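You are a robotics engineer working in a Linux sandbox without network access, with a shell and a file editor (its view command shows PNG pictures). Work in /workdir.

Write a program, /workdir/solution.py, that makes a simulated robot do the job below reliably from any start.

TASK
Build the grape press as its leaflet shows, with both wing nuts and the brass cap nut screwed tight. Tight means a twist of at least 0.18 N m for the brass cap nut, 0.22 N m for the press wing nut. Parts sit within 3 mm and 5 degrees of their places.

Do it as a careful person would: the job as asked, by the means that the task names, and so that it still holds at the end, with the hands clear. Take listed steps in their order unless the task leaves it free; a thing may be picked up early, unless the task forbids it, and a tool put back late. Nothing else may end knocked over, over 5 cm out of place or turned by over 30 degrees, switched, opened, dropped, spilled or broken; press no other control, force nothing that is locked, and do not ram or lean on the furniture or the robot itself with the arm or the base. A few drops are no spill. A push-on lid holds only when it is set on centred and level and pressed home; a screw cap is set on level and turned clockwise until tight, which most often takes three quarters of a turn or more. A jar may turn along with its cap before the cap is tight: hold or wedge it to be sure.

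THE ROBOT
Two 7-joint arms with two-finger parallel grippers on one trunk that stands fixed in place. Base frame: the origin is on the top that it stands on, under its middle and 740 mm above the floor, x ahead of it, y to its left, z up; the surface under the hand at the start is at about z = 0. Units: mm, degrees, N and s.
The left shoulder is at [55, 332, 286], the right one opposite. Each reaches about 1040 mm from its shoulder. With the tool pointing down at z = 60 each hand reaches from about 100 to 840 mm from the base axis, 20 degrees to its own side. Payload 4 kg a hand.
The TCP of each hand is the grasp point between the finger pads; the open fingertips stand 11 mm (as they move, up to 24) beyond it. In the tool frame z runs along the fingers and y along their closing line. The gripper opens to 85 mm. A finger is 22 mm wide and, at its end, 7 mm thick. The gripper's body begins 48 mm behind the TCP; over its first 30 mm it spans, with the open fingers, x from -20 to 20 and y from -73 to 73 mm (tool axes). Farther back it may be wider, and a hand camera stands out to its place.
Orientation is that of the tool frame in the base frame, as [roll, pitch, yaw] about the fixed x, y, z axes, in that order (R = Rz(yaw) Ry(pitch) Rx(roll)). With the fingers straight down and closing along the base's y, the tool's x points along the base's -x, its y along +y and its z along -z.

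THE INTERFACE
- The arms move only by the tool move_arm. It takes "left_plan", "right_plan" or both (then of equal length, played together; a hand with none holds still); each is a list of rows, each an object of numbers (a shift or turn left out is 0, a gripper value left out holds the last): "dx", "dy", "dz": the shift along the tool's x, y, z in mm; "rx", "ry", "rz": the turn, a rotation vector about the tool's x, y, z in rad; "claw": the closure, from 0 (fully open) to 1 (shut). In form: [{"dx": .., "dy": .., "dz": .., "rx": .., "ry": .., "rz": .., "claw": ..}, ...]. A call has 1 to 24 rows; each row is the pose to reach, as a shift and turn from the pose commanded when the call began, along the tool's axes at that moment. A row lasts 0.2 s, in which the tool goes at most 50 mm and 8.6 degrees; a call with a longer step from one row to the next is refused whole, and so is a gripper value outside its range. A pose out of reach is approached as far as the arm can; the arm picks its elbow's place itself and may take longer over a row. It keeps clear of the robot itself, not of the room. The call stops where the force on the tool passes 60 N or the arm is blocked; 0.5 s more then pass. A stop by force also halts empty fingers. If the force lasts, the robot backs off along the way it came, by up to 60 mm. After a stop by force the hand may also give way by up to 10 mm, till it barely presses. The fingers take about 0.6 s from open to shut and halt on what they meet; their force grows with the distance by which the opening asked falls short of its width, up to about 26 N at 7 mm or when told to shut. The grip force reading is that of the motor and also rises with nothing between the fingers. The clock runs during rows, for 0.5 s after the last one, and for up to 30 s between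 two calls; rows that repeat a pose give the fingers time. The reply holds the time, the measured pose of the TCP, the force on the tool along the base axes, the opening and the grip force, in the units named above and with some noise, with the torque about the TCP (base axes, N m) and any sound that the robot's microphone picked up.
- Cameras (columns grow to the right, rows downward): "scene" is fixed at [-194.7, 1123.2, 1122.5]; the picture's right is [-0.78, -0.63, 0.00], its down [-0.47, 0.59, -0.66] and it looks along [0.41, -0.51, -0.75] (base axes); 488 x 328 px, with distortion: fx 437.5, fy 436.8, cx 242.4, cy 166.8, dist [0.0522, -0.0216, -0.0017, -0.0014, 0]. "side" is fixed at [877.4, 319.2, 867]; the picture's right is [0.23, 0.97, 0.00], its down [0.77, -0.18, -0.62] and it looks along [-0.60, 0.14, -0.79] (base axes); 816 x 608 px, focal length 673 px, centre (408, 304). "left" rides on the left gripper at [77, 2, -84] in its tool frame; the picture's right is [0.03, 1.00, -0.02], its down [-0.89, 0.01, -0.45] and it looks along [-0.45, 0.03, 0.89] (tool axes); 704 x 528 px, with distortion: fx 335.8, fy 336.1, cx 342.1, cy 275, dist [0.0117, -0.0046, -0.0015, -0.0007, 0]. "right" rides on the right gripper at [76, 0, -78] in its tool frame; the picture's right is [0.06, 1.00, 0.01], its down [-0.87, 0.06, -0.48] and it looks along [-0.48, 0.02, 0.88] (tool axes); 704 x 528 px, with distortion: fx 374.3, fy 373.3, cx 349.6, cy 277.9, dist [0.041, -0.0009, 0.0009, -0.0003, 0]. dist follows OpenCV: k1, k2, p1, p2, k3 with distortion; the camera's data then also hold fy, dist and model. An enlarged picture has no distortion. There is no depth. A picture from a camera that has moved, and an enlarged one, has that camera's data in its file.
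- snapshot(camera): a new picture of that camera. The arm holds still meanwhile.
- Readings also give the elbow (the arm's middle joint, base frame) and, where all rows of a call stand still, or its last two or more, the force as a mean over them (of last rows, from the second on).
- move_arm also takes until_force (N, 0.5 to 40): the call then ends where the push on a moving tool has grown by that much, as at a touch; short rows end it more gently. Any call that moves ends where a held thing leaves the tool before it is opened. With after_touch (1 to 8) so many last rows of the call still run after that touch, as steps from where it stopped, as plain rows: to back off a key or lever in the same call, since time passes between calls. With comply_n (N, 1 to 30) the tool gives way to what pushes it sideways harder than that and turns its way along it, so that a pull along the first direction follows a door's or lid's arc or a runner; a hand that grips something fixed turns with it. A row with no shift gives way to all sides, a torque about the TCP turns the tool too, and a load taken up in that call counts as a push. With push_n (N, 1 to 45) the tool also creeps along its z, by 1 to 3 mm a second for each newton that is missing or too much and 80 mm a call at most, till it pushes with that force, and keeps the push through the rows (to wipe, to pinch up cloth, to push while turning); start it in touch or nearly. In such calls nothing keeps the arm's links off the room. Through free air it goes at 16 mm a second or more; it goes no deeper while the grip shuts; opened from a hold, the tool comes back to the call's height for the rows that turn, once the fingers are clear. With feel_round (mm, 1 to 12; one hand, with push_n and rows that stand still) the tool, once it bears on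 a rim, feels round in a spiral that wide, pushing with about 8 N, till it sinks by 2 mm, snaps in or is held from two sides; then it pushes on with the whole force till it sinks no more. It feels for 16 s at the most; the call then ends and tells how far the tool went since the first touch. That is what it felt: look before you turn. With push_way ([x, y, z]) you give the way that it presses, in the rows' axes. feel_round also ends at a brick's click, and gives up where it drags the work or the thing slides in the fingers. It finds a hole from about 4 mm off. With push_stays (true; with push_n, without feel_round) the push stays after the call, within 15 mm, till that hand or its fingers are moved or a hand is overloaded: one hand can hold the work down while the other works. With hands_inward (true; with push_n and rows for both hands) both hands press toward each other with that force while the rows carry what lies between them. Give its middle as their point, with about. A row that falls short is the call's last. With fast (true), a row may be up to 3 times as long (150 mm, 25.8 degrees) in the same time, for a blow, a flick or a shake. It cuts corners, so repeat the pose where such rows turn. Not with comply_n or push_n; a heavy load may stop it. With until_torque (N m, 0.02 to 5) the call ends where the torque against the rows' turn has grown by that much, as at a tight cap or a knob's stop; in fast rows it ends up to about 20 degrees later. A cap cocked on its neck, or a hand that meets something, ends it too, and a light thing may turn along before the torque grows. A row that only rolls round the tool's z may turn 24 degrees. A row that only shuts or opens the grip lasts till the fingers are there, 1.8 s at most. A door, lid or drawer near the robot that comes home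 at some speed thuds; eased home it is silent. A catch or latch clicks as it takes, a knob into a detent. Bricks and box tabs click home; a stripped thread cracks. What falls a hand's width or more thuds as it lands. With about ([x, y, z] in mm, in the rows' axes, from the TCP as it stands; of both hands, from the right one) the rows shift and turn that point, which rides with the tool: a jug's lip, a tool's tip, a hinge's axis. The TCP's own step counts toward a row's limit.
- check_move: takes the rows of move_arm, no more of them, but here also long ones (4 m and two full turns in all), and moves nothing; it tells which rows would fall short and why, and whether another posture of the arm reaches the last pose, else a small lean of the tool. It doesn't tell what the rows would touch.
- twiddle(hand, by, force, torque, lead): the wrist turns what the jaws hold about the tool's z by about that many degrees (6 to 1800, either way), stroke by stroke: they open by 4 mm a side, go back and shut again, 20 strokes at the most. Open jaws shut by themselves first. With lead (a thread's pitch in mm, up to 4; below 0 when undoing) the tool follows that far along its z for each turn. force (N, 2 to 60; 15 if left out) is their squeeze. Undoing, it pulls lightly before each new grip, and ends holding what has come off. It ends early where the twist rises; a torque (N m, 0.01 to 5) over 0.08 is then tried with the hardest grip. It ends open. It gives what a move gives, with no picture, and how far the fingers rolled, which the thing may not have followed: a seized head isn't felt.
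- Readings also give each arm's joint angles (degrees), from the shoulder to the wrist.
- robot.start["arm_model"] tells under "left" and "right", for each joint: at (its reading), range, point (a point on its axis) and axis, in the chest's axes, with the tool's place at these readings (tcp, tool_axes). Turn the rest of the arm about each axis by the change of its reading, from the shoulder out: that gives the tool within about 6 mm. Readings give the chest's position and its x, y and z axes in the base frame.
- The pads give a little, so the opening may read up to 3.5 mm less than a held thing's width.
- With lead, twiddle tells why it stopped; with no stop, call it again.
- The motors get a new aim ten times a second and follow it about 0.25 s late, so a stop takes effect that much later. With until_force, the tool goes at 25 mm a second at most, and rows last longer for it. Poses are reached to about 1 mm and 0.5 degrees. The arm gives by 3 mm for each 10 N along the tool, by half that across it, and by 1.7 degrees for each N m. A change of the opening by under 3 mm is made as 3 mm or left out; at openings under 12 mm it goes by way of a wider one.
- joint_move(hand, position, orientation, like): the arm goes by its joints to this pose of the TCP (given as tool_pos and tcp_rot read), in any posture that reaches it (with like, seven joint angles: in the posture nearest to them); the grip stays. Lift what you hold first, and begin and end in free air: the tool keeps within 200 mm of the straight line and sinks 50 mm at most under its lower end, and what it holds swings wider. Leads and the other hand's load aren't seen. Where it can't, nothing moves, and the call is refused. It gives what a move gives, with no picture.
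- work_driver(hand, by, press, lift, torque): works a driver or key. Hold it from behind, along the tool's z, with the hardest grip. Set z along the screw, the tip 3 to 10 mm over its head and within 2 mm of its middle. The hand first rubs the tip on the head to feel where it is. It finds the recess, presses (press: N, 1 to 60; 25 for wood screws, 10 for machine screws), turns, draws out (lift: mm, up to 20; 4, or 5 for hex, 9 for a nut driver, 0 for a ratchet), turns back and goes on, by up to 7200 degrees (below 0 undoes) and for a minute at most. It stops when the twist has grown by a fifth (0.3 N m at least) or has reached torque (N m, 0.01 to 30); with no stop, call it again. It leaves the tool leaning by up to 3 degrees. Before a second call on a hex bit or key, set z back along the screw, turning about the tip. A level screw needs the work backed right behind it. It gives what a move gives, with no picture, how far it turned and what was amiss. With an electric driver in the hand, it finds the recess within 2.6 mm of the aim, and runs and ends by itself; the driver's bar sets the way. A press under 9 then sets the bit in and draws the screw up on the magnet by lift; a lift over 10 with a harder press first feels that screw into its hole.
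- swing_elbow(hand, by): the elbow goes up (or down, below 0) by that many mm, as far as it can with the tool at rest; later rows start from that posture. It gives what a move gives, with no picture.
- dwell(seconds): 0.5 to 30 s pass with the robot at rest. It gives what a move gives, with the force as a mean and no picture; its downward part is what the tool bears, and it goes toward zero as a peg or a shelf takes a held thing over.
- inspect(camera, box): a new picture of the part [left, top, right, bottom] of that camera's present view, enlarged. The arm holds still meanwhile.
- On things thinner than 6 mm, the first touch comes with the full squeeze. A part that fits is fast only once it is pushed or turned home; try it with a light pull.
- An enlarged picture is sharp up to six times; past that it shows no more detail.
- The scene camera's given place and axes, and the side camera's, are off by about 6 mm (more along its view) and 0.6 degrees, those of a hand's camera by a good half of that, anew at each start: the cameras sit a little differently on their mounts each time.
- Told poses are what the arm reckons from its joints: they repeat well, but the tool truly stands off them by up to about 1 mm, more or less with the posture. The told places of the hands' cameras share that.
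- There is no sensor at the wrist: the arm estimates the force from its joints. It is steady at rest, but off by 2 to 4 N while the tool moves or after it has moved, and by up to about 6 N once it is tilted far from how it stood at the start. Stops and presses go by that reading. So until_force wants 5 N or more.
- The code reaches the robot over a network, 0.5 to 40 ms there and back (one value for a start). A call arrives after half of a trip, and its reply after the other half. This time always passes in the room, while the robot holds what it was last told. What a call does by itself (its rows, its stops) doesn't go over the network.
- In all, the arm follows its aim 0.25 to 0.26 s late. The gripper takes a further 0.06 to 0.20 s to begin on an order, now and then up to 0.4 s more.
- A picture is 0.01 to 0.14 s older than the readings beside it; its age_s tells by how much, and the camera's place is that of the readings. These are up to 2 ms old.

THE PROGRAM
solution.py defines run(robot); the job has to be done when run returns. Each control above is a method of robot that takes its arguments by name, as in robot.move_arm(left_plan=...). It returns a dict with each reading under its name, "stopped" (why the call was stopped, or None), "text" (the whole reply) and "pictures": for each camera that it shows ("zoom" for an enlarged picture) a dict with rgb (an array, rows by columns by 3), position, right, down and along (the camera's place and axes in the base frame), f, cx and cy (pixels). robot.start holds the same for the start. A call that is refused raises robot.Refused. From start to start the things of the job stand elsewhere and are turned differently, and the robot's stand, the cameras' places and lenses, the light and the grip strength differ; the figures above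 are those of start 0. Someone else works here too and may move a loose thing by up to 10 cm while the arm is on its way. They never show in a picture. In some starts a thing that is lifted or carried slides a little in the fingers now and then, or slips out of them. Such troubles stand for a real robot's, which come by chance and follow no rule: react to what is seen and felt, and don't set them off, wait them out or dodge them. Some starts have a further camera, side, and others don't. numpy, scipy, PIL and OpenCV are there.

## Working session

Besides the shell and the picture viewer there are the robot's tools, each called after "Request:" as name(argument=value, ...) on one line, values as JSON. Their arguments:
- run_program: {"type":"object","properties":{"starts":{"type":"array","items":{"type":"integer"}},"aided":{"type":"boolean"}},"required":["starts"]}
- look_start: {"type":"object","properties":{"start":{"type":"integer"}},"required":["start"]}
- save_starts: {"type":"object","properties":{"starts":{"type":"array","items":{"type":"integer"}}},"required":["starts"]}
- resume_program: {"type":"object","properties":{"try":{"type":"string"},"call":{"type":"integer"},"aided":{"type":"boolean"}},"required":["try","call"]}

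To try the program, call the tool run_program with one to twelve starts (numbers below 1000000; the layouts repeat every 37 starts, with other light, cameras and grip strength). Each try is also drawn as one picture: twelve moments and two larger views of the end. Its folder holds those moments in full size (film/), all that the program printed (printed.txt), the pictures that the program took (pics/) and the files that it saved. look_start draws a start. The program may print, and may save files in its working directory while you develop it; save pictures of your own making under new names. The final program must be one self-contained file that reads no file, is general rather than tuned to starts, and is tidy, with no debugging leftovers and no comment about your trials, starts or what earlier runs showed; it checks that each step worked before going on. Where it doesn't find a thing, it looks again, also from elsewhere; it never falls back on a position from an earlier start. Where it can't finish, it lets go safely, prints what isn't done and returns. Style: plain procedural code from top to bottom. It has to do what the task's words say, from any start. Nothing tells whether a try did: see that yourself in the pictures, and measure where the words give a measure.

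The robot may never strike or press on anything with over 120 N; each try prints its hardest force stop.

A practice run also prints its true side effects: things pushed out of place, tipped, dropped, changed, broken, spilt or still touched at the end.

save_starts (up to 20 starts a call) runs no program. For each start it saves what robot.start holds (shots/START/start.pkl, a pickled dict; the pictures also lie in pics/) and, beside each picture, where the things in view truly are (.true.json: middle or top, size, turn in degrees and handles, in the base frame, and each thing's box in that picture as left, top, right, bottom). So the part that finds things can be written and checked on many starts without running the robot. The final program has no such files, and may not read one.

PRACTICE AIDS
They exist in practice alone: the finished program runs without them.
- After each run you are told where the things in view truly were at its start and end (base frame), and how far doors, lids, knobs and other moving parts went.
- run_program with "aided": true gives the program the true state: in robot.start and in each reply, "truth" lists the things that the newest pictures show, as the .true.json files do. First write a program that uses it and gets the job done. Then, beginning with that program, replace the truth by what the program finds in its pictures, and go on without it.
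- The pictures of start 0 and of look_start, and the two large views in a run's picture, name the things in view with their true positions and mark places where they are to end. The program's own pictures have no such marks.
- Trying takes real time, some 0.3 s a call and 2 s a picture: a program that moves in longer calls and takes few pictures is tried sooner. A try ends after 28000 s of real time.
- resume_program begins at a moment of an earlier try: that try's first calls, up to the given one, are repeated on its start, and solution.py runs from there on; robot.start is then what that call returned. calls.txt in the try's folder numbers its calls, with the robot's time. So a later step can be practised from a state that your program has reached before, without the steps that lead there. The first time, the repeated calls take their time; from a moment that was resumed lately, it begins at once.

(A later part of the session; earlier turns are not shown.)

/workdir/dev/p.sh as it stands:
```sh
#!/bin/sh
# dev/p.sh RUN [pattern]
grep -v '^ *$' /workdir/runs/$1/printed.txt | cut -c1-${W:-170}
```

```bash
cd /workdir && cat src/h_run.py; cat dev/x_log.py; cat dev/mkres.py; cat dev/lib.py; cat dev/e3head.py; ls dev
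```

```text
# ---------------------------------------------------------------- handling parts

def middle_of(job, name, pose):
    return apply(sized(job, pose), SHAPES[name].points.mean(0))


def move_base(job, pose):
    """Notes the base's pose, and with it the poses of the parts that sit on it."""
    for thing in job.things:
        if thing.seat is not None:
            thing.pose = placed_on(job, pose, thing.seat)


def find_again(job, part):
    """Looks for a part that is not where it was, in ever wider circles."""
    others = [thing for thing in job.things if thing is not part]
    for radius in (130, 300, 600):
        for picture in sweep(job, np.r_[part.pose[:2, 3], job.base.pose[2, 3]], radius):
            for sighting in sightings_in(job, picture, part.name):
                if not is_taken(job, sighting.pose, others):
                    part.pose = sighting.pose
                    return
    raise Stuck(f"the {part.name} is lost")


def sight(job, hand, part):
    """A close look at a loose part; tells whether it was seen near its known pose, and corrects that."""
    facts = PARTS[part.name]
    picture = look(job, hand, middle_of(job, part.name, part.pose), max(55, facts.radius + 15))
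    spread = IN_RACK if part.name == "stave" else ON_TABLE
    screens = bodies(job, but=[part])
    found = locate(job, picture, part.name, part.pose, 6 if part.name == "stave" else 12, 90 if facts.lookalike else 8, spread, 2, screens)
    best = max(found + [fit(job, picture, part.name, part.pose, spread, 1.5, screens)], key=lambda sighting: sighting.score)
    if best.score > facts.sure:
        part.pose = best.pose
    return best.score > facts.sure


def holds(job, plan):
    return plan.grasp.width - 4 < opening(job, plan.hand) < plan.grasp.width + 3


def take(job, plan):
    """Picks the part up, if it still lies where it was planned for."""
    hand, part, expected = plan.hand, plan.part, plan.part.pose
    arrived = visit(job, hand, part.pose @ plan.grasp.tool @ shift(z=-HOVER))
    set_opening(job, hand, 85)
    if arrived and not sight(job, hand, part):
        find_again(job, part)
        return False
    if PARTS[part.name].period and abs(yaw_of(inv(expected) @ part.pose)) > 90:
        part.pose = part.pose @ turn(z=180)
    if apart(expected, part.pose) > 6 or norm(turn_of(inv(expected) @ part.pose)) > 8:
        return False
    tool = part.pose @ plan.grasp.tool
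    if arrived:
        set_opening(job, hand, plan.grasp.open)
        if move(job, hand, tool @ shift(z=-35)) and move(job, hand, tool, 5, until_force=12):
            set_opening(job, hand, 0)
            if holds(job, plan):
                plan.held = inv(tool_pose(job, hand)) @ part.pose
                move(job, hand, shift(z=40) @ tool_pose(job, hand), 12)
                return holds(job, plan)
            set_opening(job, hand, plan.grasp.open)
        move(job, hand, tool @ shift(z=-HOVER))
    job.failed.append((hand, tool))
    return False


def sight_held(job, plan):
    """Measures how the part sits in the fingers; it may have slid along the pads and swung between them."""
    name, hand = plan.part.name, plan.hand
    picture = look(job, hand, middle_of(job, name, tool_pose(job, hand) @ plan.held), 60 if name == "stave" else PARTS[name].radius + 25)
    firm = 2 if name == "hoop" else 0.5
    spread = (2, 2, 2, *((firm, 3) if abs(plan.grasp.tool[1, 1]) > 0.7 else (3, firm)), 2)
    best = fit(job, picture, name, picture.tool @ plan.held, spread, 2)
    if best.score < PARTS[name].sure + 0.15:
        pinch = shift(z=fingertip(plan.grasp.width) - 6)
        for x, z, angle in itertools.product((-5, 0, 5), (0, 5, 10), (-16, -8, 0, 8, 16)):
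            slid = fit(job, picture, name, picture.tool @ pinch @ shift(x, 0, z) @ turn(y=angle) @ inv(pinch) @ plan.held, spread, 2)
            if slid.score > best.score + 0.03:
                best = slid
    if best.score > 0.6 * PARTS[name].sure:
        plan.held = inv(picture.tool) @ best.pose


def sight_base(job, plan):
    """Measures the base's pose from where the hand is now."""
    hand = plan.hand
    picture = look(job, hand, apply(job.base.pose, (0, 0, 60)), 140)
    screens = bodies(job, but=[job.base, plan.part]) + [(SHAPES[plan.part.name], sized(job, picture.tool @ plan.held))]
    best = fit(job, picture, "base", job.base.pose, (1, 1, 0.3, 0.02, 0.02, 0.3), 2, screens)
    if best.score > PARTS["base"].sure:
        move_base(job, best.pose)
    return best


def lower(job, plan, goal):
    """Lowers the held part till it bears on something, eases off, and tells how far it stays above the goal."""
    hand, tool = plan.hand, goal @ inv(plan.held)
    if move(job, hand, shift(z=PARTS[plan.part.name].lead * job.size + 5) @ tool, 12):
        if move(job, hand, shift(z=-1.5) @ tool, 3, until_force=12):
            here = tool_pose(job, hand)
            follow(job, hand, [shift(z=here[2, 3] - tool[2, 3] + 1.5) @ here])
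    return tool_pose(job, hand)[2, 3] - tool[2, 3]


def screw_wing_nut(job, plan):
    """Turns the held wing nut down by half turns. It is tight when the torque rises with its wings against the pads."""
    hand, nut = plan.hand, plan.part
    first, begin = tool_pose(job, hand) @ plan.held, 0
    for stroke in range(24):
        angles = np.linspace(0, min(180, 225 - begin), 25)[1:]
        rows = [{"rz": float(np.radians(angle)), "dz": float(STUD_PITCH * angle / 360)} for angle in angles]
        ran = send(job, hand, rows, about=plan.held[:3, 3].tolist(), until_torque=0.6, **({} if stroke else {"push_n": 6}))
        print("   stroke", stroke, round(begin), ran, job.reading[hand + "_torque"][2], end=" ")
        set_opening(job, hand, 62)
        held = tool_pose(job, hand) @ plan.held
        picture = look(job, hand, held[:3, 3], 45)
        best = max((fit(job, picture, nut.name, held @ turn(z=lag), (2, 2, 2, 1, 1, 8), 2) for lag in range(0, 50, 12)),
                   key=lambda sighting: sighting.score)
        print("score %.2f" % best.score, (inv(job.base.pose) @ best.pose)[:3, 3] / job.size, "lag %.1f lean %.1f" % (yaw_of(inv(held) @ best.pose), lean_of(best.pose)))
        if best.score < PARTS[nut.name].sure:
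            return False
        nut.pose = best.pose
        if not ran and yaw_of(inv(held) @ nut.pose) > 24:
            return True
        first = shift(*first[:2, 3], nut.pose[2, 3]) @ turn(z=yaw_of(first))
        now, begin = wrap(yaw_of(inv(held) @ first) - 105) + 105, wrap(yaw_of(inv(nut.pose) @ first) - 75, 180) + 75
        way_back = [first @ turn(z=-angle) @ inv(plan.held) for angle in np.linspace(now, begin, 12)]
        follow(job, hand, way_back, fast=True)
        follow(job, hand, way_back[-1:])
        set_opening(job, hand, 0)
    return False


def screw_cap_nut(job, plan):
    for _ in range(8):
        job.reading = job.robot.twiddle(hand=plan.hand, by=1080, force=20, torque=0.35, lead=1.0)
        print(_ps(tool_pose(job, plan.hand)), job.reading["stopped"], [l for l in job.reading["text"].split("\n") if not l.startswith(("left_", "right_", "chest"))])
        picture = look(job, plan.hand, (tool_pose(job, plan.hand) @ plan.held)[:3, 3], 45)
        best = fit(job, picture, "cap nut", picture.tool @ plan.held, (2, 2, 2, 1, 1, 1), 2)
        print("   cap %.2f" % best.score, (inv(job.base.pose) @ best.pose)[:3, 3] / job.size)
        if job.reading["stopped"]:
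            return True
    return False


def put(job, plan, seat):
    hand, part = plan.hand, plan.part
    facts = PARTS[part.name]
    offset = inv(job.base.pose) @ plan.goal
    above = shift(z=facts.lead * job.size + 25)
    travel(job, hand, above @ plan.goal @ inv(plan.held))
    for attempt in range(3):
        if attempt:
            move(job, hand, above @ goal @ inv(plan.held), 12)
        if not holds(job, plan):
            return False
        sight_held(job, plan)
        if seat is not None:
            sight_base(job, plan)
        goal = job.base.pose @ offset
        short = lower(job, plan, goal)
        print("   short", round(short, 1), (tool_pose(job, hand) - goal @ inv(plan.held))[:2, 3], job.reading[hand + "_force"])
        if short < 3 + (facts.lead - 3) * job.size * ("nut" in part.name and seat is not None) + 2 * (part.name == "hoop"):
            break
    if "nut" in part.name and seat is not None:
        job.plan = plan
        print("   tight", (screw_wing_nut if part.name == "wing nut" else screw_cap_nut)(job, plan))
    else:
        set_opening(job, hand, plan.grasp.open)
    move(job, hand, tool_pose(job, hand) @ shift(z=-HOVER), 25)
    if part.name == "wing nut":
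        goal = goal @ turn(z=yaw_of(inv(goal) @ part.pose) * (seat is not None))
    part.pose = goal
    part.seat = None if seat is None else inv(sized(job, job.base.pose)) @ sized(job, goal)
    sight(job, hand, part)
    return seat is not None


def mount(job, name, seat):
    for attempt in range(8):
        goal = placed_on(job, job.base.pose, seat)
        loose = [thing for thing in job.things if thing.name == name and thing.seat is None]
        loose.sort(key=lambda part, others=tuple(loose): min([apart(part.pose, other.pose) for other in others if other is not part] + [35]))
        plans = []
        for part in loose:
            plans.append(best_plan(job, part, [goal], screwed="nut" in name))
            if plans[-1].cost < 7:
                break
        plan = min(plans, key=lambda option: option.cost)
        direct = True
        if plan.cost > 16:
            relay = best_plan(job, plan.part, free_places(job, plan.part, goal))
            if relay.cost + 8 < plan.cost:
                plan, direct = relay, False
        if plan.cost >= UNFIT:
            raise Stuck(f"the {name} is out of reach")
        if take(job, plan) and put(job, plan, seat if direct else None):
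            return
    raise Stuck(f"the {name} could not be fitted")


# ---------------------------------------------------------------- the job

def new_job(robot):
    job = Record(robot=robot, reading=robot.start, cameras={}, size=1.0, things=[], views_used=[], failed=[],
                 base=Record(name="base", pose=None, seat=np.eye(4)))
    for hand in SIDE:
        shot = robot.start["pictures"][hand]
        told = inv(tool_pose(job, hand)) @ camera_pose(shot)
        job.cameras[hand] = Record(told=told, mount=told, focal=shot["f"], centre=np.array([shot["cx"], shot["cy"]]),
                                   frame=np.array(shot["rgb"].shape[1::-1]))
    job.hand = min(SIDE, key=lambda hand: tool_pose(job, hand)[1, 3] * SIDE[hand])
    return job


STEPS = ([("strainer", shift(z=FLOOR))]
         + [("stave", turn(z=36 * slot) @ shift(SLOT_RADIUS, 0, FLOOR) @ turn(z=90)) for slot in (0, 5, 2, 7, 1, 3, 4, 6, 8, 9)]
         + [("hoop", shift(z=117)), ("crossbar", shift(z=116))]
         + [("washer", shift(side * POST, 0, 176)) for side in (1, -1)]
         + [("wing nut", shift(side * POST, 0, 184)) for side in (1, -1)]
         + [("handle", shift(z=194)), ("cap nut", shift(z=208))])


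def run(robot):
    job = new_job(robot)
    try:
        find_base(job)
        calibrate(job)
        survey(job)
        find_staves(job)
        for name, seat in STEPS:
            mount(job, name, seat)
    except Stuck as reason:
        print("Not done:", reason)
    for hand in sorted(SIDE, key=lambda hand: hand != job.hand):
        park(job, hand)

# ======== dev logging
import time as _t, pickle as _pk
np.set_printoptions(suppress=True,linewidth=200,precision=2)
_L=Record(n=0,pics=[],fits=[],t0=_t.time(),job=None,depth=0,calls=0)
def _ps(T): return '(%.1f %.1f %.1f y%.1f l%.1f)'%(*T[:3,3],yaw_of(T),lean_of(T) if T[2,2]>-.3 else 180-lean_of(T))
def _wrap(name,after=None,before=None):
    if name not in globals(): return
    f=globals()[name]
    def g(*a,**k):
        if before: before(*a,**k)
        r=f(*a,**k)
        if after: after(r,*a,**k)
        return r
    globals()[name]=g
def _pic(p,job,hand,frame):
    p.n=_L.n;_L.n+=1;_L.pics.append(dict(hand=hand,tool=p.tool,pose=p.pose,w=opening(job,hand),size=job.size,things=[(t.name,t.pose.copy()) for t in job.things]))
_wrap('take_picture',_pic)
_wrap('fit',lambda r,job,p,name,guess,spread,*a,**k:_L.fits.append((p.n,name,guess,r.pose,r.score,r.share,job.size,spread)))
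def _send(r,job,hand,rows,**k):
    if not r: print('   !send',hand,len(rows),list(k),(job.reading['stopped'] or '').split(';')[0][:90],[l for l in job.reading['text'].split('\n') if 'reach' in l],_ps(tool_pose(job,hand)),job.reading[hand+'_force'],job.reading[hand+'_joint angles'])
_wrap('send',_send)
def _st(job): return '[t%.0f w%.0f p%d]'%(job.reading['time_s'],_t.time()-_L.t0,_L.n)
_wrap('new_job',lambda r,*a:setattr(_L,'job',r))
_wrap('find_base',lambda r,job:print(_st(job),'base',_ps(job.base.pose),job.size))
_wrap('least_squares',lambda r,*a,**k:print('  calib n',len(r.fun)//6-2,'rms',np.sqrt((r.fun[:-12].reshape(-1,6)**2).mean(0)),r.x))
_wrap('calibrate',lambda r,job:print(_st(job),'calibrated',r,_ps(job.base.pose),'%.4f'%job.size))
_wrap('survey',lambda r,job:print(_st(job),'survey','leaflet',_ps(job.leaflet),*[t.name+_ps(t.pose) for t in job.things]))
_wrap('find_staves',lambda r,job:print(_st(job),'staves',*[_ps(t.pose) for t in job.things if t.name=='stave']))
def _tk(job,plan): print(_st(job),'TAKE',plan.part.name,_ps(plan.part.pose),plan.hand,'cost %.1f w %.0f'%(plan.cost,plan.grasp.width),'tool',_ps(plan.part.pose@plan.grasp.tool),'->',_ps(plan.goal@plan.grasp.tool))
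_wrap('take',lambda r,job,plan:print('   took',r,'w %.1f'%(opening(job,plan.hand)-plan.grasp.width),job.reading[plan.hand+'_gripper_force'],job.reading[plan.hand+'_force']),_tk)
def _best(name): return max([f for f in _L.fits if f[0]==_L.n-1 and f[1]==name],key=lambda f:f[4])
def _d(A,B): E=inv(A)@B;return '%s %s'%(E[:3,3].round(1),turn_of(E).round(1))
_wrap('sight',lambda r,job,hand,part:print('   sight p%d'%(_L.n-1),r,'%.2f'%_best(part.name)[4],_d(_L.was,_best(part.name)[3])),lambda job,hand,part:setattr(_L,'was',part.pose))
_wrap('sight_held',lambda r,job,plan:print('   held p%d %.2f'%(_L.n-1,_best(plan.part.name)[4]),_d(_L.was,plan.held),'w %.1f'%(opening(job,plan.hand)-plan.grasp.width)),lambda job,plan:setattr(_L,'was',plan.held))
_wrap('sight_base',lambda r,job,plan:print('   base p%d %.2f sh %.2f'%(_L.n-1,*_best('base')[4:6]),_d(_L.was,job.base.pose)),lambda job,plan:setattr(_L,'was',job.base.pose))
_wrap('find_again',lambda r,job,part:print(_st(job),'  found again',part.name,_ps(part.pose)))
_L.snaps=[];_L.moves=[];_L.sounds=[]
def _dump(j): return {k:v for k,v in vars(j).items() if k not in('robot','reading')}
def _snap(job,name,*a): print('#%d call %d %s'%(len(_L.snaps),_L.calls,name));_L.snaps.append((_L.calls,_pk.dumps(_dump(job))))
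_wrap('mount',None,_snap)
_wrap('screw_cap_nut',None,lambda job,plan:_snap(job,'screw cap'))
_wrap('follow',lambda r,job,hand,poses,**k:_L.moves.append((hand,len(poses),k,r,_L.from_,poses[-1],tool_pose(job,hand),job.reading[hand+'_force'],_L.n)),lambda job,hand,poses,**k:setattr(_L,'from_',tool_pose(job,hand)))
class _R:
    def __init__(s,r): s.r=r;s.start=r.start;s.Refused=r.Refused
    def __getattr__(s,n):
        f=getattr(s.r,n)
        def g(**k):
            _L.calls+=1;o=f(**k)
            for l in o['text'].split('\n'):
                if 'sound' in l or 'thud' in l or 'crack' in l or 'microph' in l: print('   ~call',_L.calls,l)
            return o
        return g
_run=run
def run(robot):
    try: _run(_R(robot))
    finally:
        j=_L.job
        _pk.dump(dict(pics=_L.pics,fits=_L.fits,job=_dump(j),snaps=_L.snaps,moves=_L.moves,calls=_L.calls),open('log.pkl','wb'))
        print(_st(j),'END');print(' '*3000)
"""python3 dev/mkres.py RUN STEP|end script.py : builds solution.py that resumes with the job state of that run"""
import sys,base64,subprocess,zlib
exec(open('/workdir/dev/lib.py').read())
L=pickle.load(open(glob.glob(f'/workdir/runs/{sys.argv[1]}')[0]+'/log.pkl','rb'))
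if sys.argv[2]=='end': J=pickle.dumps(L['job']);print('calls',L.get('calls'))
else:
    c,J=L['snaps'][int(sys.argv[2])];print('resume at call',c)
open('/workdir/tmp/x_res.py','w').write(f'''
import base64 as _b,zlib as _z,pickle as _pk
_STEP={sys.argv[2]!r}
def _state(robot):
    job=Record(**_pk.loads(_z.decompress(_b.b64decode({base64.b64encode(zlib.compress(J))!r}))))
    job.robot=robot;job.reading=robot.start
    if 'left_tool_pos' not in job.reading: job.reading=robot.dwell(seconds=0.5)
    _L.job=job
    return job
'''+open(sys.argv[3]).read())
subprocess.run(['/workdir/mk.sh','tmp/x_res.py','dev/x_log.py'])
import sys,glob,json,pickle,time;sys.path.insert(0,"/workdir")
for f_ in sorted(glob.glob('/workdir/src/*.py')): exec(compile(open(f_).read(),f_,'exec'))
from mont import mont
np.set_printoptions(suppress=True,linewidth=200,precision=2)
def load(f):
    p=json.load(open(f[:-4]+'.json'));p['rgb']=cv2.imread(f)[...,::-1].copy()
    image=cv2.GaussianBlur(np.log(np.float32(p['rgb'])+20),(0,0),0.8);F=edge_field(image)
    return Record(pose=camera_pose(p),focal=p['f'],centre=np.array([p['cx'],p['cy']]),rgb=p['rgb'],image=image,edges=np.dstack([F.real,F.imag,abs(F)]),grain=4*np.median(abs(F))+2e-5,file=f)
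def truth(S):
    pts={}
    for f in glob.glob(f'/workdir/shots/{S%37}/pics/*.true.json'):
        t=json.load(open(f));t=t if isinstance(t,list) else t.get('things',t)
        for o in t: pts[(o['name'],tuple(o['centre']))]=o
    return list(pts.values())
def draw(job,pic,name,pose,im=None,col=(0,255,0),k=1,screens=()):
    if im is None: im=cv2.resize(pic.rgb[...,::-1].copy(),None,fx=k,fy=k)
    T=sized(job,pose);eye=pic.pose[:3,3];P=apply(T,outline(SHAPES[name],apply(inv(T),eye))[0]);P=P[~hidden_by([(SHAPES[name],T),*screens],P,eye)]
    for u in project(pic,P): cv2.circle(im,tuple(np.round(((u+.5)*k-.5)*16).astype(int)),12,col,-1,cv2.LINE_AA,4)
    return im
def crop(pic,P,rad,size=120,im=None):
    u=project(pic,P);r=rad*pic.focal/norm(P-pic.pose[:3,3]);k=size/2/r
    return cv2.warpAffine(pic.rgb[...,::-1].copy() if im is None else im,np.array([[k,0,size/2-k*u[0]],[0,k,size/2-k*u[1]]]),(size,size))
def opened(run):
    run=glob.glob(f'/workdir/runs/{run}')[0];L=pickle.load(open(run+'/log.pkl','rb'));job=Record(**L['job']);F=sorted(glob.glob(run+'/pics/*zoom.png'),key=lambda f:int(f.split('/')[-1].split('_')[0]))
    F=F[len(F)-len(L['pics']):]
    def pic(n):
        p=load(F[n]);d=L['pics'][n];p.tool=d['tool'];p.hand=d['hand'];p.pose=d['tool']@job.cameras[p.hand].mount;p.pose0=d['pose'];p.fingers=(fingers(round(d['w'])),p.tool);p.n=n;p.things=d['things'];return p
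    return job,L,pic
def ps(T): return '(%.1f %.1f %.1f y%.1f l%.1f)'%(*T[:3,3],yaw_of(T),lean_of(T) if T[2,2]>-.3 else 180-lean_of(T))
def run(robot):
    job=_state(robot)
    name,seat=STEPS[11];goal=placed_on(job,job.base.pose,seat)
    part=[t for t in job.things if t.name=='hoop'][0]
    plan=best_plan(job,part,[goal]);take(job,plan);h=plan.hand
    offset = inv(job.base.pose) @ plan.goal
    travel(job,h,shift(z=38)@plan.goal@inv(plan.held));sight_held(job,plan);sight_base(job,plan)
    goal=job.base.pose@offset;tool=goal@inv(plan.held)
    def see(tag,guess=None):
        T=tool_pose(job,h);g=T@plan.held if guess is None else guess
        p=look(job,h,g[:3,3],90);b=fit(job,p,'hoop',g,(4,4,4,3,3,3),2.5)
        E=inv(goal)@b.pose;Q=inv(goal)@T@plan.held
        print(tag,'%.2f'%b.score,'seen',E[:3,3].round(1),turn_of(E).round(1),'by tool',Q[:3,3].round(1),turn_of(Q).round(1),'F',(goal[:3,:3].T@job.reading[h+'_force']).round(1));return b.pose
    print('lug',(inv(goal)@tool)[:3,3])
    move(job,h,shift(z=16)@tool,8);see('z16')
    def go(*steps): send(job,h,rows_from(tool,[goal@s@inv(goal)@tool for s in steps]))
    def staves():
        o_=['  -   ']*10
        for o in job.robot.snapshot(camera=h).get('truth',[]):
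            c=apply(inv(job.base.pose),o['centre'])/job.size
            if 'stave' in o['name']: o_[round(np.degrees(np.arctan2(c[1],c[0]))/36)%10]='%d/%+.1f'%(o['tilt'],norm(c[:2])-58.1)
        print('      ',*o_)
basic.py
dims.py
e1.py
e2.py
e3.py
e3head.py
e4.py
ed.py
kin.py
lib.py
mkres.py
models0.py
ortho_all.py
p.sh
t1.py
t10.py
t2.py
t3.py
t4.py
t5.py
t6.py
t7.py
t8.py
t9.py
v.py
x_log.py
x_survey.py
```

```bash
cd /workdir && ls runs | tail -20; ls runs/016_start5; W=200 dev/p.sh 016_start5 | head -150
```

```text
010_start3
010_start5
010_start9
011_start1
011_start3
011_start5
011_start9
012_start1
013_start1
014_start1
015_start1
016_start18
016_start3
016_start5
016_start9
017_start5
018_start5
019_start5
020_start5
021_start5
calls.txt
film
film.png
log.pkl
pics
printed.txt
solution.py
[t17 w15 p4] base (456.7 -101.0 0.0 y54.9 l0.0) 0.9724861216718331
  calib n 14 rms [0.58 0.57 0.89 1.82 1.51 0.93] [-6.16 -2.83 -2.87 -0.02  1.26 -3.37  1.01 -6.73 -0.43 -0.05 -0.17  1.45  0.08 -2.73 -0.29  0.12  0.07]
[t67 w56 p18] calibrated True (455.5 -107.7 -2.9 y54.9 l0.0) 0.9848
[t134 w129 p32] survey leaflet (583.8 215.1 -2.9 y88.0 l0.0) base(455.5 -107.7 -2.9 y54.9 l0.0) full rack(244.3 173.1 -2.1 y-78.3 l0.0) crossbar(196.4 -134.3 -2.2 y-71.9 l0.0) hoop(662.3 103.0 -4.3 y3
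[0.55 0.48 0.48 0.48 0.47 0.46 0.46 0.45 0.45 0.41]
[t165 w155 p35] staves (155.4 190.3 7.5 y-78.6 l0.2) (331.3 158.5 7.5 y-78.3 l0.2) (318.3 222.0 7.5 y-78.7 l0.3) (249.5 143.0 7.4 y-77.1 l0.3) (236.9 206.9 7.6 y-78.4 l0.1) (277.1 213.7 7.5 y-78.7 l0.
#0 call 71 strainer
[t165 w155 p35] TAKE strainer (656.8 -199.0 -2.6 y-0.0 l0.0) right cost 0.5 w 14 tool (656.8 -199.0 27.3 y-0.0 l0.0) -> (455.5 -107.7 56.6 y-5.1 l0.0)
   sight p35 True 0.50 [-0.5 -0.6 -1.4] [ 0.  -0.1  0.1]
   took True w -0.3 44.6 [-0.2, -0.3, 1.8]
   held p36 0.51 [-1.5  0.4 -1.2] [0.1 1.1 0. ] w -0.3
   base p37 0.61 sh 0.59 [ 0.2  0.  -0.7] [ 0.  -0.  -0.1]
   short -0.6 [0.83 0.31] [-1.0, -0.8, 1.9]
   sight p38 True 0.66 [ 2.3  0.8 -0.1] [ 0.  -0.1 -0. ]
#1 call 89 stave
[t196 w183 p39] TAKE stave (155.4 190.3 7.5 y-78.6 l0.2) right cost 1.2 w 28 tool (153.8 189.8 103.6 y11.3 l9.8) -> (487.4 -62.4 122.0 y54.8 l10.0)
   sight p39 True 0.59 [ 1.  -0.8 -0.1] [-0.3 -0.   0.2]
   took True w -0.1 44.7 [0.6, 0.6, -0.8]
   held p40 0.53 [ 0.7  0.2 -3.3] [ 1.1 -0.  -0.1] w -0.1
   base p41 0.58 sh 0.66 [ 0.1  0.1 -0.1] [ 0.  -0.  -0.1]
   short 0.4 [-0.24 -0.49] [1.9, -0.7, -0.4]
   sight p42 True 0.68 [-0.2 -1.1  0. ] [-1.2  0.1  0.1]
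#2 call 106 stave
[t219 w208 p43] TAKE stave (331.3 158.5 7.5 y-78.3 l0.2) right cost 0.5 w 28 tool (331.0 158.4 102.6 y11.7 l0.2) -> (422.5 -154.1 121.0 y54.7 l0.0)
   sight p43 True 0.58 [-0.5  0.4 -0.6] [-0.1  0.1  0.3]
   took True w -0.1 45.0 [1.0, 1.7, 1.4]
   held p44 0.57 [-0.1 -1.7 -2.3] [ 0.9 -0.3 -0.2] w -0.1
   base p45 0.59 sh 0.71 [-0.4  0.3  0. ] [ 0.  -0.   0.2]
   short -1.5 [-0.01 -0.42] [1.9, -3.0, 1.9]
   sight p46 True 0.62 [0.  0.2 0.4] [-0.6  0.1 -0.1]
#3 call 123 stave
[t242 w228 p47] TAKE stave (318.3 222.0 7.5 y-78.7 l0.3) right cost 0.2 w 28 tool (317.8 222.0 102.6 y11.3 l0.3) -> (420.7 -61.8 121.0 y-53.1 l0.0)
   sight p47 True 0.53 [-0.7  0.2 -0.7] [-0.3  0.2  0.3]
   took True w -0.1 44.7 [-0.5, 1.1, 0.7]
   held p48 0.53 [ 1.2 -1.5 -2.6] [ 0.9 -0.4  0.2] w -0.1
   base p49 0.53 sh 0.68 [ 0.6 -0.6  0.2] [0. 0. 0.]
   short -0.5 [-0.29  0.03] [0.5, 0.9, -0.2]
   sight p50 True 0.65 [ 0.1 -0.5  0.3] [-0.8 -0.   0.2]
#4 call 140 stave
[t265 w248 p51] TAKE stave (249.5 143.0 7.4 y-77.1 l0.3) right cost 0.5 w 28 tool (250.1 143.1 102.6 y-167.1 l0.3) -> (490.3 -153.1 121.2 y126.9 l0.0)
   sight p51 True 0.62 [ 0.8  0.3 -0.1] [ 0.5  0.1 -0.1]
   took True w -0.1 45.0 [2.0, 1.1, 0.6]
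   held p52 0.65 [ 0.2  0.1 -2.5] [-1.1 -0.5 -0.3] w -0.1
   base p53 0.55 sh 0.67 [-0.7  0.4  0.1] [ 0. -0.  0.]
   short -1.4 [-0.21 -0.39] [2.1, 0.6, 1.4]
   sight p54 True 0.61 [ 0.1  0.4 -0.2] [-1.3  0.1 -0.1]
#5 call 158 stave
[t295 w272 p55] TAKE stave (236.9 206.9 7.6 y-78.4 l0.1) right cost 2.4 w 10 tool (236.8 206.8 103.2 y101.6 l0.1) -> (454.3 -50.5 121.9 y0.9 l0.0)
   sight p55 True 0.70 [ 1.  -0.4  0.1] [-0.1 -0.4  0. ]
   took True w 0.2 44.5 [-0.4, -0.2, -0.4]
   held p56 0.67 [ 0.   0.5 -1.5] [-0.1  0.8 -0.3] w 0.2
   base p57 0.55 sh 0.75 [ 0.3 -0.2 -0.1] [ 0.  0. -0.]
   short -0.0 [0.03 0.11] [1.5, 1.4, 2.3]
   sight p58 True 0.74 [ 1.  -1.   0.4] [-0.2 -0.4  0.1]
#6 call 176 stave
[t320 w295 p59] TAKE stave (277.1 213.7 7.5 y-78.7 l0.2) right cost 1.3 w 10 tool (277.3 213.6 103.2 y101.3 l0.2) -> (401.0 -90.8 121.8 y72.9 l0.0)
   sight p59 True 0.74 [ 0.5  0.3 -0.1] [ 0.  -0.7  0.4]
   took True w 0.2 45.0 [0.1, 0.0, -0.9]
   held p60 0.61 [-0.6  0.4 -1.4] [ 0.2  1.1 -0.2] w 0.2
   base p61 0.52 sh 0.56 [ 0.1  0.6 -0. ] [0. 0. 0.]
   short 0.1 [ 0.47 -0.36] [1.4, 0.0, 0.6]
   sight p62 True 0.67 [ 1.6 -0.5  0.3] [-0.2 -0.6  0. ]
#7 call 193 stave
[t345 w317 p63] TAKE stave (196.4 196.9 7.5 y-78.4 l0.2) right cost 1.5 w 10 tool (196.2 196.9 103.2 y101.6 l0.2) -> (401.1 -125.7 121.8 y-71.1 l0.0)
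   sight p63 True 0.68 [ 0.3 -0.5 -0.2] [-0.3 -0.7  0.2]
   took True w 0.2 45.0 [0.0, 0.8, 0.4]
   held p64 0.64 [-0.1  0.2 -1.6] [ 0.2  1.  -0.4] w 0.2
   base p65 0.52 sh 0.66 [-0.5 -0.6  0.5] [ 0. -0. -0.]
   short 0.6 [0.09 0.74] [-0.3, 1.3, -0.6]
   sight p66 True 0.65 [ 1.7 -0.1  0.2] [ 0.3 -0.7 -0.1]
#8 call 211 stave
[t372 w341 p67] TAKE stave (209.2 133.5 7.3 y-79.0 l0.2) right cost 2.4 w 10 tool (209.4 133.3 103.0 y101.0 l0.2) -> (456.3 -165.2 122.2 y0.9 l0.1)
   sight p67 True 0.64 [ 0.1 -0.1  0. ] [ 0.1 -0.5  0.6]
   took True w 0.2 45.1 [0.4, 1.4, 1.8]
   held p68 0.69 [ 0.   0.3 -1.1] [ 0.1  0.8 -0.1] w 0.2
   base p69 0.50 sh 0.55 [ 0.3  0.2 -0.4] [-0.   0.  -0.2]
   short 0.2 [ 0.4  -0.47] [1.9, 0.0, 1.4]
   sight p70 True 0.60 [-0.2 -0.1  0.2] [-0.   0.3 -0.1]
#9 call 230 stave
[t401 w366 p71] TAKE stave (290.5 152.0 7.4 y-74.6 l0.2) right cost 1.3 w 10 tool (290.5 151.6 103.1 y-74.6 l0.2) -> (510.0 -124.7 121.8 y72.7 l0.1)
   sight p71 True 0.61 [ 0.6 -0.5  0. ] [-0.1  0.4 -0.5]
   took True w 0.2 45.0 [1.8, 1.5, 0.2]
   held p72 0.53 [ 1.1 -0.3 -1.7] [-0.  -1.  -0.3] w 0.2
   base p73 0.53 sh 0.53 [ 0.2  0.  -0.2] [-0.   0.   0.1]
   short -0.2 [-0.03 -0.32] [-0.3, 0.4, 1.9]
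   sight p74 True 0.65 [-0.5  0.3  0.5] [0.  0.1 0.4]
#10 call 248 stave
[t428 w390 p75] TAKE stave (168.5 125.0 7.4 y-77.7 l0.2) right cost 1.3 w 10 tool (168.8 124.8 103.1 y102.3 l0.2) -> (509.7 -89.1 121.6 y108.8 l0.0)
   sight p75 True 0.57 [0.4 0.1 0. ] [ 0.  -0.7 -0.6]
   took True w 0.2 44.7 [1.0, -0.1, 1.0]
   held p76 0.45 [-0.5  0.7 -1.2] [-0.1  1.1 -0.5] w 0.2
   base p77 0.52 sh 0.55 [-0.2 -0.   0.3] [ 0.  0. -0.]
   short -0.3 [0.01 0.23] [2.2, -1.1, 1.3]
   sight p78 True 0.58 [-0.3  0.8 -0.1] [ 0.1 -0.   0.4]
#11 call 265 hoop
[t453 w411 p79] TAKE hoop (662.3 103.0 -4.3 y3.0 l0.0) left cost 0.3 w 5 tool (665.4 43.5 38.3 y3.0 l0.0) -> (504.2 -142.1 154.5 y54.8 l0.1)
   sight p79 True 0.57 [-0.  -1.2  0.4] [0.1 0.  0.7]
   took True w -0.1 42.7 [-0.2, -0.2, -3.0]
   held p80 0.52 [-0.4 -0.6 -1. ] [-0.3 -0.1 -1.5] w -0.1
   base p81 0.46 sh 0.44 [-0.5  0.3 -0.1] [-0.   0.   0.1]
   short 4.9 [-1.04  0.15] [-0.2, 1.1, -1.5]
   sight p82 False 0.38 [1.3 4.9 2.4] [-0.2  0.1  1.4]
#12 call 285 crossbar
[t487 w442 p83] TAKE crossbar (196.4 -134.3 -2.2 y-71.9 l0.0) left cost 0.0 w 35 tool (196.4 -134.3 62.7 y-71.9 l0.0) -> (455.0 -107.9 175.8 y54.9 l0.1)
   sight p83 True 0.52 [ 0.8 -1.2  0. ] [-0.   0.1  0. ]
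   took True w 0.0 44.6 [-2.4, -0.6, -6.2]
   held p84 0.39 [ 0.3 -0.3 -0.3] [-0.2  0.3 -0.2] w 0.0
   base p85 0.44 sh 0.10 [0.5 0.1 0. ] [-0. -0. -0.]
   short 0.6 [0.22 0.02] [-1.7, 0.0, -2.8]
   sight p86 True 0.48 [-0.1  0.1  0.1] [ 0.1  0.  -0.3]
#13 call 304 washer
[t518 w468 p87] TAKE washer (635.0 -15.3 -2.9 y0.0 l0.0) left cost 0.3 w 25 tool (635.0 -15.3 22.6 y60.0 l0.0) -> (512.9 -25.3 195.4 y-85.1 l0.1)
   sight p87 True 0.73 [-0.6 -0.9 -0.1] [-0.  0.  0.]
   took True w -0.6 44.9 [-1.1, -0.8, 0.4]
   held p88 0.57 [ 0.5 -0.7 -0.7] [-0.7  0.1 -0. ] w -0.6
   base p89 0.39 sh 0.20 [-0.2  0.4 -0. ] [ 0.   0.  -0.2]
   short 0.2 [0.24 0.56] [-1.2, 0.2, 0.1]
   sight p90 True 0.72 [-0.8 -0.5  0.4] [-0.  0. -0.]
#14 call 322 washer
[t543 w489 p91] TAKE washer (734.9 -74.7 -2.8 y-0.0 l0.0) right cost 1.7 w 25 tool (734.4 -74.7 23.4 y-0.0 l10.0) -> (396.6 -188.8 196.1 y-85.3 l10.0)
   sight p91 True 0.79 [-0.3 -0.8 -0.2] [0. 0. 0.]
   took True w -1.8 44.9 [1.5, -0.3, -0.7]
   held p92 0.61 [ 0.2  0.1 -0.4] [ 0.1 -0.4  0. ] w -1.8
   base p93 0.51 sh 0.24 [ 0.  -0.5 -0. ] [-0.   0.   0.1]
   short 0.8 [-0.29  0.01] [1.9, 0.2, 2.5]
   sight p94 True 0.79 [-0.4 -0.5  0.4] [ 0.  0. -0.]
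#15 call 343 wing nut
[t577 w514 p95] TAKE wing nut (691.4 -111.5 -2.9 y-67.6 l0.0) right cost 0.5 w 22 tool (691.4 -111.5 23.4 y-67.6 l0.0) -> (513.1 -25.6 204.0 y154.8 l0.1)
   sight p95 True 0.71 [ 0.5  0.7 -0.7] [-0.   0.  -0.1]
   took True w -0.2 45.0 [2.3, 0.0, -0.8]
   held p96 0.67 [-0.4 -0.5 -0.7] [-0.1  0.7  0. ] w -0.2
   base p97 0.44 sh 0.29 [ 0.3 -0.  -0. ] [ 0.  0. -0.]
   !send right 6 ['until_force'] stopped in row 6 (right hand): the force on the tool changed by as much as was asked [] (514.2 -25.7 212.8 y154.9 l0.7) [0.4, -1.2, 1.1] [18.1, 40.1, -29.3, 71.3, 18.5
   short 7.6 [ 0.59 -0.02] [0.4, -1.2, 1.1]
   stroke 0 0 True 0.01 score 0.70 [102.22   0.42 190.98] lag 1.9 lean 0.4
   stroke 1 -1 True 0.17 score 0.69 [101.99   0.33 190.32] lag 0.4 lean 0.4
   stroke 2 -2 True 0.11 score 0.70 [102.12   0.19 189.59] lag 0.7 lean 0.2
   stroke 3 -2 True 0.14 score 0.70 [102.13   0.49 188.84] lag 0.7 lean 0.4
   stroke 4 -3 True 0.24 score 0.67 [102.08   0.38 187.93] lag 0.2 lean 0.4
   stroke 5 -3 True 0.08 score 0.66 [102.08   0.5  187.22] lag 0.5 lean 0.5
   stroke 6 -3 True 0.19 score 0.71 [102.07   0.32 186.62] lag 0.5 lean 0.3
   stroke 7 -4 True 0.23 score 0.72 [102.32   0.4  185.74] lag 0.4 lean 0.3
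   stroke 8 -4 True 0.13 score 0.69 [102.26   0.23 185.  ] lag 0.9 lean 0.3
   stroke 9 -5 True 0.06 score 0.70 [102.07   0.34 184.33] lag 0.4 lean 0.2
   !send right 24 ['about', 'until_torque'] stopped in row 9 (right hand): the torque grew by the amount asked [] (513.4 -24.7 205.4 y98.7 l0.9) [-0.8, 2.8, -0.2] [2.8, 60.3, -80.7, 70.8, 58.3, 92.2, 
   stroke 10 -5 False 0.27 score 0.69 [101.85   0.13 184.21] lag 27.4 lean 0.2
   tight True
   sight p109 True 0.69 [-0.1  0.1 -0.3] [ 0.  -0.   0.1]
#16 call 422 wing nut
[t734 w712 p110] TAKE wing nut (761.8 -7.1 -2.9 y-26.6 l0.0) left cost 4.5 w 22 tool (761.2 -6.8 24.2 y-26.6 l10.0) -> (304.9 17.1 23.6 y60.0 l10.0)
```

View /workdir/runs/016_start5/film.png

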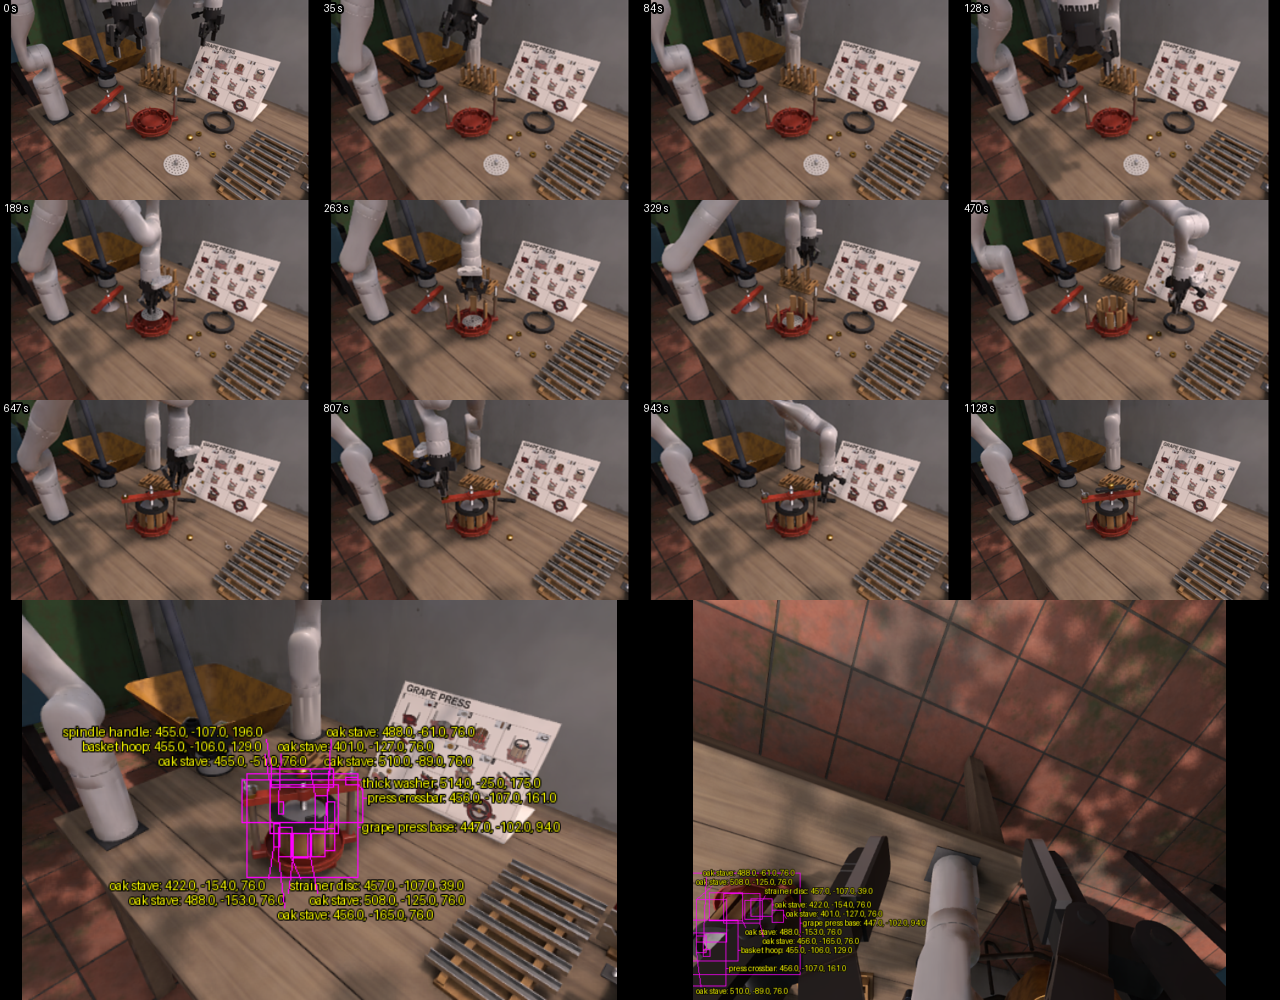

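```bash
cd /workdir && W=230 dev/p.sh 016_start3 | sed -n '/#11/,$p' | head -120
```

```text
#11 call 259 hoop
[t440 w407 p73] TAKE hoop (62.7 -156.9 0.4 y-0.1 l0.1) left cost 7.2 w 5 tool (64.8 -100.5 43.9 y-0.1 l20.1) -> (361.8 -42.2 151.3 y-95.3 l20.0)
   sight p73 True 0.67 [-1.4  1.8 -1.8] [-0.  -0.1  1.2]
   took False w 13.9 0.1 [0.9, 0.0, 0.8]
[t453 w416 p74] TAKE hoop (61.2 -155.1 -1.4 y1.1 l0.1) left cost 10.4 w 5 tool (64.9 -98.6 42.3 y-178.9 l32.0) -> (250.2 -25.0 151.6 y-95.3 l32.0)
   sight p74 False 0.03 [-1.9  2.  -0.2] [ -0.    0.1 -81.3]
[t475 w428 p76]   found again hoop (125.0 -194.2 -1.5 y-3.7 l0.0)
   took False w 80.4 0.0 [-0.1, 0.0, -0.2]
[t475 w428 p76] TAKE hoop (125.0 -194.2 -1.5 y-3.7 l0.0) left cost 0.0 w 5 tool (128.7 -138.0 40.1 y-3.7 l0.0) -> (362.0 -40.2 149.4 y-95.3 l0.0)
   sight p76 True 0.65 [0.3 1.5 0.1] [-0.1 -0.   0.6]
   took True w 0.2 34.7 [2.3, -1.8, -1.7]
   held p77 0.61 [ 0.9  0.9 -0.7] [ 0.2 -0.4  0.7] w 0.2
   base p78 0.51 sh 0.43 [-0.9 -0.8  0.2] [ 0.  -0.  -0.2]
   !send left 7 ['until_force'] stopped in row 7 (left hand): the force on the tool changed by as much as was asked [] (362.5 -40.8 155.3 y-96.6 l0.8) [-0.6, 1.8, 1.6] [19.6, 43.6, -53.7, 91.0, 37.3, 65.6, 14.5]
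   short 4.8 [0.74 0.3 ] [-0.6, 1.8, 1.6]
   sight p79 False 0.35 [-4.6  0.7  2.3] [-0.1 -0.1  0.2]
#12 call 292 crossbar
[t499 w454 p80] TAKE crossbar (241.0 191.8 -0.7 y31.1 l0.0) right cost 0.3 w 34 tool (241.0 191.8 61.4 y31.1 l0.0) -> (306.7 -36.0 169.2 y84.5 l0.0)
   sight p80 True 0.58 [-0.3  0.6 -0.2] [-0.   0.1 -0.1]
   took True w -0.1 36.0 [0.9, -0.2, -4.2]
   held p81 0.42 [ 0.2 -0.4 -5.5] [0.3 0.1 0.1] w -0.1
   base p82 0.52 sh 0.12 [-0.2  1.2  0. ] [-0. -0.  0.]
   short -0.1 [ 0.21 -0.43] [1.4, -0.5, -4.1]
   sight p83 True 0.45 [ 0.2 -0.4 -0.1] [ 0.   0.  -0.1]
#13 call 312 washer
[t536 w482 p84] TAKE washer (255.2 -436.8 -1.3 y0.0 l0.0) right cost 3.1 w 23 tool (255.7 -436.8 24.9 y0.0 l10.0) -> (314.8 58.1 189.1 y-55.5 l10.0)
   sight p84 True 0.81 [ 0.1 -0.4 -0.2] [0.  0.  0.1]
   took True w -0.5 37.0 [-0.4, -0.5, -1.1]
   held p85 0.65 [-0.9 -0.2 -1.4] [-0.   0.3 -0. ] w -0.5
   base p86 0.23 sh 0.12 [-0.  0. -0.] [ 0.  0. -0.]
   short -0.7 [0.13 0.93] [0.2, 4.5, 0.9]
   sight p87 True 0.73 [-0.4  0.1 -0.2] [ 0.  0. -0.]
#14 call 330 washer
[t562 w505 p88] TAKE washer (267.6 -225.1 -1.3 y-0.0 l0.0) left cost 0.7 w 23 tool (267.6 -225.1 24.1 y-160.0 l0.0) -> (296.4 -130.7 188.4 y-55.5 l0.0)
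   !send right 23 []  ['right hand out of reach, approached as far as the arm can: row 22 (row 22: joint 1 at its end (1 is at the shoulder); short by 35.0 mm and 1.0 degrees)'] (227.0 -621.1 396.5 y-70.4 l0.6) [0.2, -0.5, -0.5] [
   !send left 19 []  ['left hand out of reach, approached as far as the arm can: row 13 (row 13: the arm would meet the other arm; short by 19.0 mm and 2.0 degrees)'] (275.6 -212.6 356.4 y-158.1 l0.2) [0.7, -1.5, 1.0] [53.3, 48.7,
   took False w 61.8 0.2 [0.5, -1.6, 1.0]
[t578 w512 p88] TAKE washer (267.6 -225.1 -1.3 y-0.0 l0.0) left cost 0.4 w 23 tool (267.6 -225.1 24.1 y-100.0 l0.0) -> (296.4 -130.7 188.4 y-55.5 l0.0)
   !send right 2 []  ['right hand out of reach, approached as far as the arm can: row 1 (row 1: joint 1 at its end (1 is at the shoulder); short by 31.0 mm and 1.0 degrees)'] (222.2 -623.5 397.5 y-70.4 l0.8) [0.6, 0.7, -0.3] [-175
   !send left 16 []  ['left hand out of reach, approached as far as the arm can: row 8 (row 8: the arm would meet the other arm; short by 2.0 mm and 9.0 degrees)'] (270.5 -220.7 359.7 y-117.8 l0.1) [1.2, 0.3, 0.5] [53.8, 53.2, -74
   took False w 61.8 0.1 [1.1, 0.2, 0.3]
[t583 w514 p88] TAKE washer (267.6 -225.1 -1.3 y-0.0 l0.0) left cost 0.4 w 23 tool (267.6 -225.1 24.1 y-60.0 l0.0) -> (296.4 -130.7 188.4 y-55.5 l0.0)
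   !send right 2 []  ['right hand out of reach, approached as far as the arm can: row 1 (row 1: joint 1 at its end (1 is at the shoulder); short by 31.0 mm and 1.0 degrees)'] (220.9 -625.2 398.2 y-70.4 l0.8) [0.9, 0.1, 0.2] [-175.
   !send left 16 []  ['left hand out of reach, approached as far as the arm can: row 4 (row 4: the arm would meet the other arm; short by 1.0 mm and 6.0 degrees)'] (269.2 -222.2 360.2 y-99.6 l0.1) [2.4, -0.9, 1.8] [54.1, 55.8, -84
   took False w 61.8 0.1 [2.8, -0.2, 2.0]
[t586 w516 p88] TAKE washer (267.6 -225.1 -1.3 y-0.0 l0.0) left cost 0.9 w 23 tool (267.6 -225.1 24.1 y20.0 l0.0) -> (296.4 -130.7 188.4 y-55.5 l0.0)
   !send right 2 []  ['right hand out of reach, approached as far as the arm can: row 1 (row 1: joint 1 at its end (1 is at the shoulder); short by 29.0 mm and 1.0 degrees)'] (218.3 -627.5 399.5 y-70.4 l1.5) [-0.5, 0.2, -0.2] [-17
   sight p88 True 0.72 [-0.1  0.8  0.3] [-0.  0. -0.]
   took True w -1.3 36.6 [0.5, -0.3, -2.0]
   held p89 0.64 [-0.3  2.1  0.5] [ 0.  -0.1 -0. ] w -1.6
   base p90 0.55 sh 0.28 [ 0.2 -0.5 -0. ] [0. 0. 0.]
   short 1.2 [0.08 0.25] [-2.4, 1.1, -0.4]
   sight p91 True 0.73 [-0.2 -0.3  0.4] [-0.  0. -0.]
#15 call 359 wing nut
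[t613 w542 p92] TAKE wing nut (351.1 -346.5 -1.3 y12.7 l0.0) right cost 1.9 w 20 tool (351.7 -346.4 25.6 y12.7 l10.0) -> (431.6 89.0 25.9 y0.0 l10.0)
   sight p92 True 0.67 [-0.1 -0.2 -0.7] [ 0.  -0.  -0.2]
   took True w 0.0 37.1 [-0.9, -0.4, -0.1]
   held p93 0.56 [-0.5 -0.4 -1.2] [-0.4  0.  -5.6] w 0.0
   short -0.8 [-0.08 -0.57] [-0.6, -1.6, 0.6]
   sight p94 True 0.68 [ 0.8 -0.3 -0.7] [ 0.  -0.  -0.8]
[t647 w564 p95] TAKE wing nut (431.8 88.7 -1.8 y-0.8 l0.0) right cost 0.6 w 20 tool (431.8 88.7 24.4 y-0.8 l0.0) -> (315.0 58.7 196.6 y124.6 l0.0)
   sight p95 True 0.67 [-0.  -0.5 -0.4] [ 0.   0.  -0.1]
   took True w 0.0 37.0 [0.3, -0.2, -0.5]
   held p96 0.49 [-1.1  0.3 -1.5] [-0.8  1.9 -6.9] w -0.4
   base p97 0.47 sh 0.30 [ 0.3  1.  -0.2] [-0.   0.  -0.2]
   !send right 6 ['until_force'] stopped in row 6 (right hand): the force on the tool changed by as much as was asked [] (314.7 59.3 206.2 y131.3 l2.2) [1.0, -2.7, 1.1] [-107.7, -29.2, -149.6, 90.5, -18.1, 65.6, 94.1]
   short 8.7 [-0.11  0.17] [1.0, -2.7, 1.1]
   stroke 0 0 True 0.17 score 0.35 [103.24   1.71 192.17] lag -9.7 lean 4.9
   stroke 1 9 True 0.07 score 0.34 [103.41   1.25 191.84] lag -9.9 lean 4.7
   stroke 2 19 True 0.12 score 0.34 [103.72   1.16 190.77] lag -9.6 lean 5.1
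   stroke 3 29 True 0.19 score 0.35 [104.09   0.94 190.2 ] lag -9.8 lean 5.1
   stroke 4 38 True 0.1 score 0.35 [104.02   0.47 189.58] lag -9.9 lean 5.0
   stroke 5 48 True 0.06 score 0.33 [103.82   0.18 188.29] lag -9.5 lean 4.9
   stroke 6 55 True 0.07 score 0.35 [104.11   0.5  187.99] lag -9.4 lean 4.9
   stroke 7 54 True 0.05 score 0.34 [103.41   0.24 187.32] lag -9.5 lean 5.1
   stroke 8 55 True 0.25 score 0.35 [103.56   0.45 186.66] lag -9.6 lean 5.6
   stroke 9 55 True 0.0 score 0.35 [103.43   0.49 185.91] lag -9.5 lean 5.0
   stroke 10 54 True 0.24 score 0.33 [103.75   0.12 184.88] lag -9.8 lean 4.8
   stroke 11 55 True -0.03 score 0.34 [104.54   0.17 183.67] lag -9.9 lean 4.3
   stroke 12 55 True 0.13 score 0.35 [104.4    0.42 182.96] lag -9.7 lean 4.7
   stroke 13 55 True 0.2 score 0.35 [104.47   0.34 182.36] lag -9.6 lean 4.7
   !send right 24 ['about', 'until_torque'] stopped in row 22 (right hand): the torque grew by the amount asked [] (314.8 58.5 195.9 y-69.4 l2.1) [1.2, -0.8, -1.3] [-88.8, -39.8, -115.2, 92.6, -39.7, 72.2, -88.2]
   stroke 14 55 False 0.17 score 0.58 [103.46   0.67 182.7 ] lag 41.2 lean 0.7
   tight True
   sight p113 True 0.70 [-0.7  0.6 -0.4] [-0.  -0.  -0.3]
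#16 call 481 wing nut
Not done: the wing nut is out of reach
   !send right 23 []  ['right hand out of reach, approached as far as the arm can: row 22 (row 22: joint 1 at its end (1 is at the shoulder); short by 31.0 mm and 0.0 degrees)'] (223.3 -622.3 399.1 y-71.5 l0.5) [0.6, -0.1, -0.4] [
[t853 w858 p114] END
```

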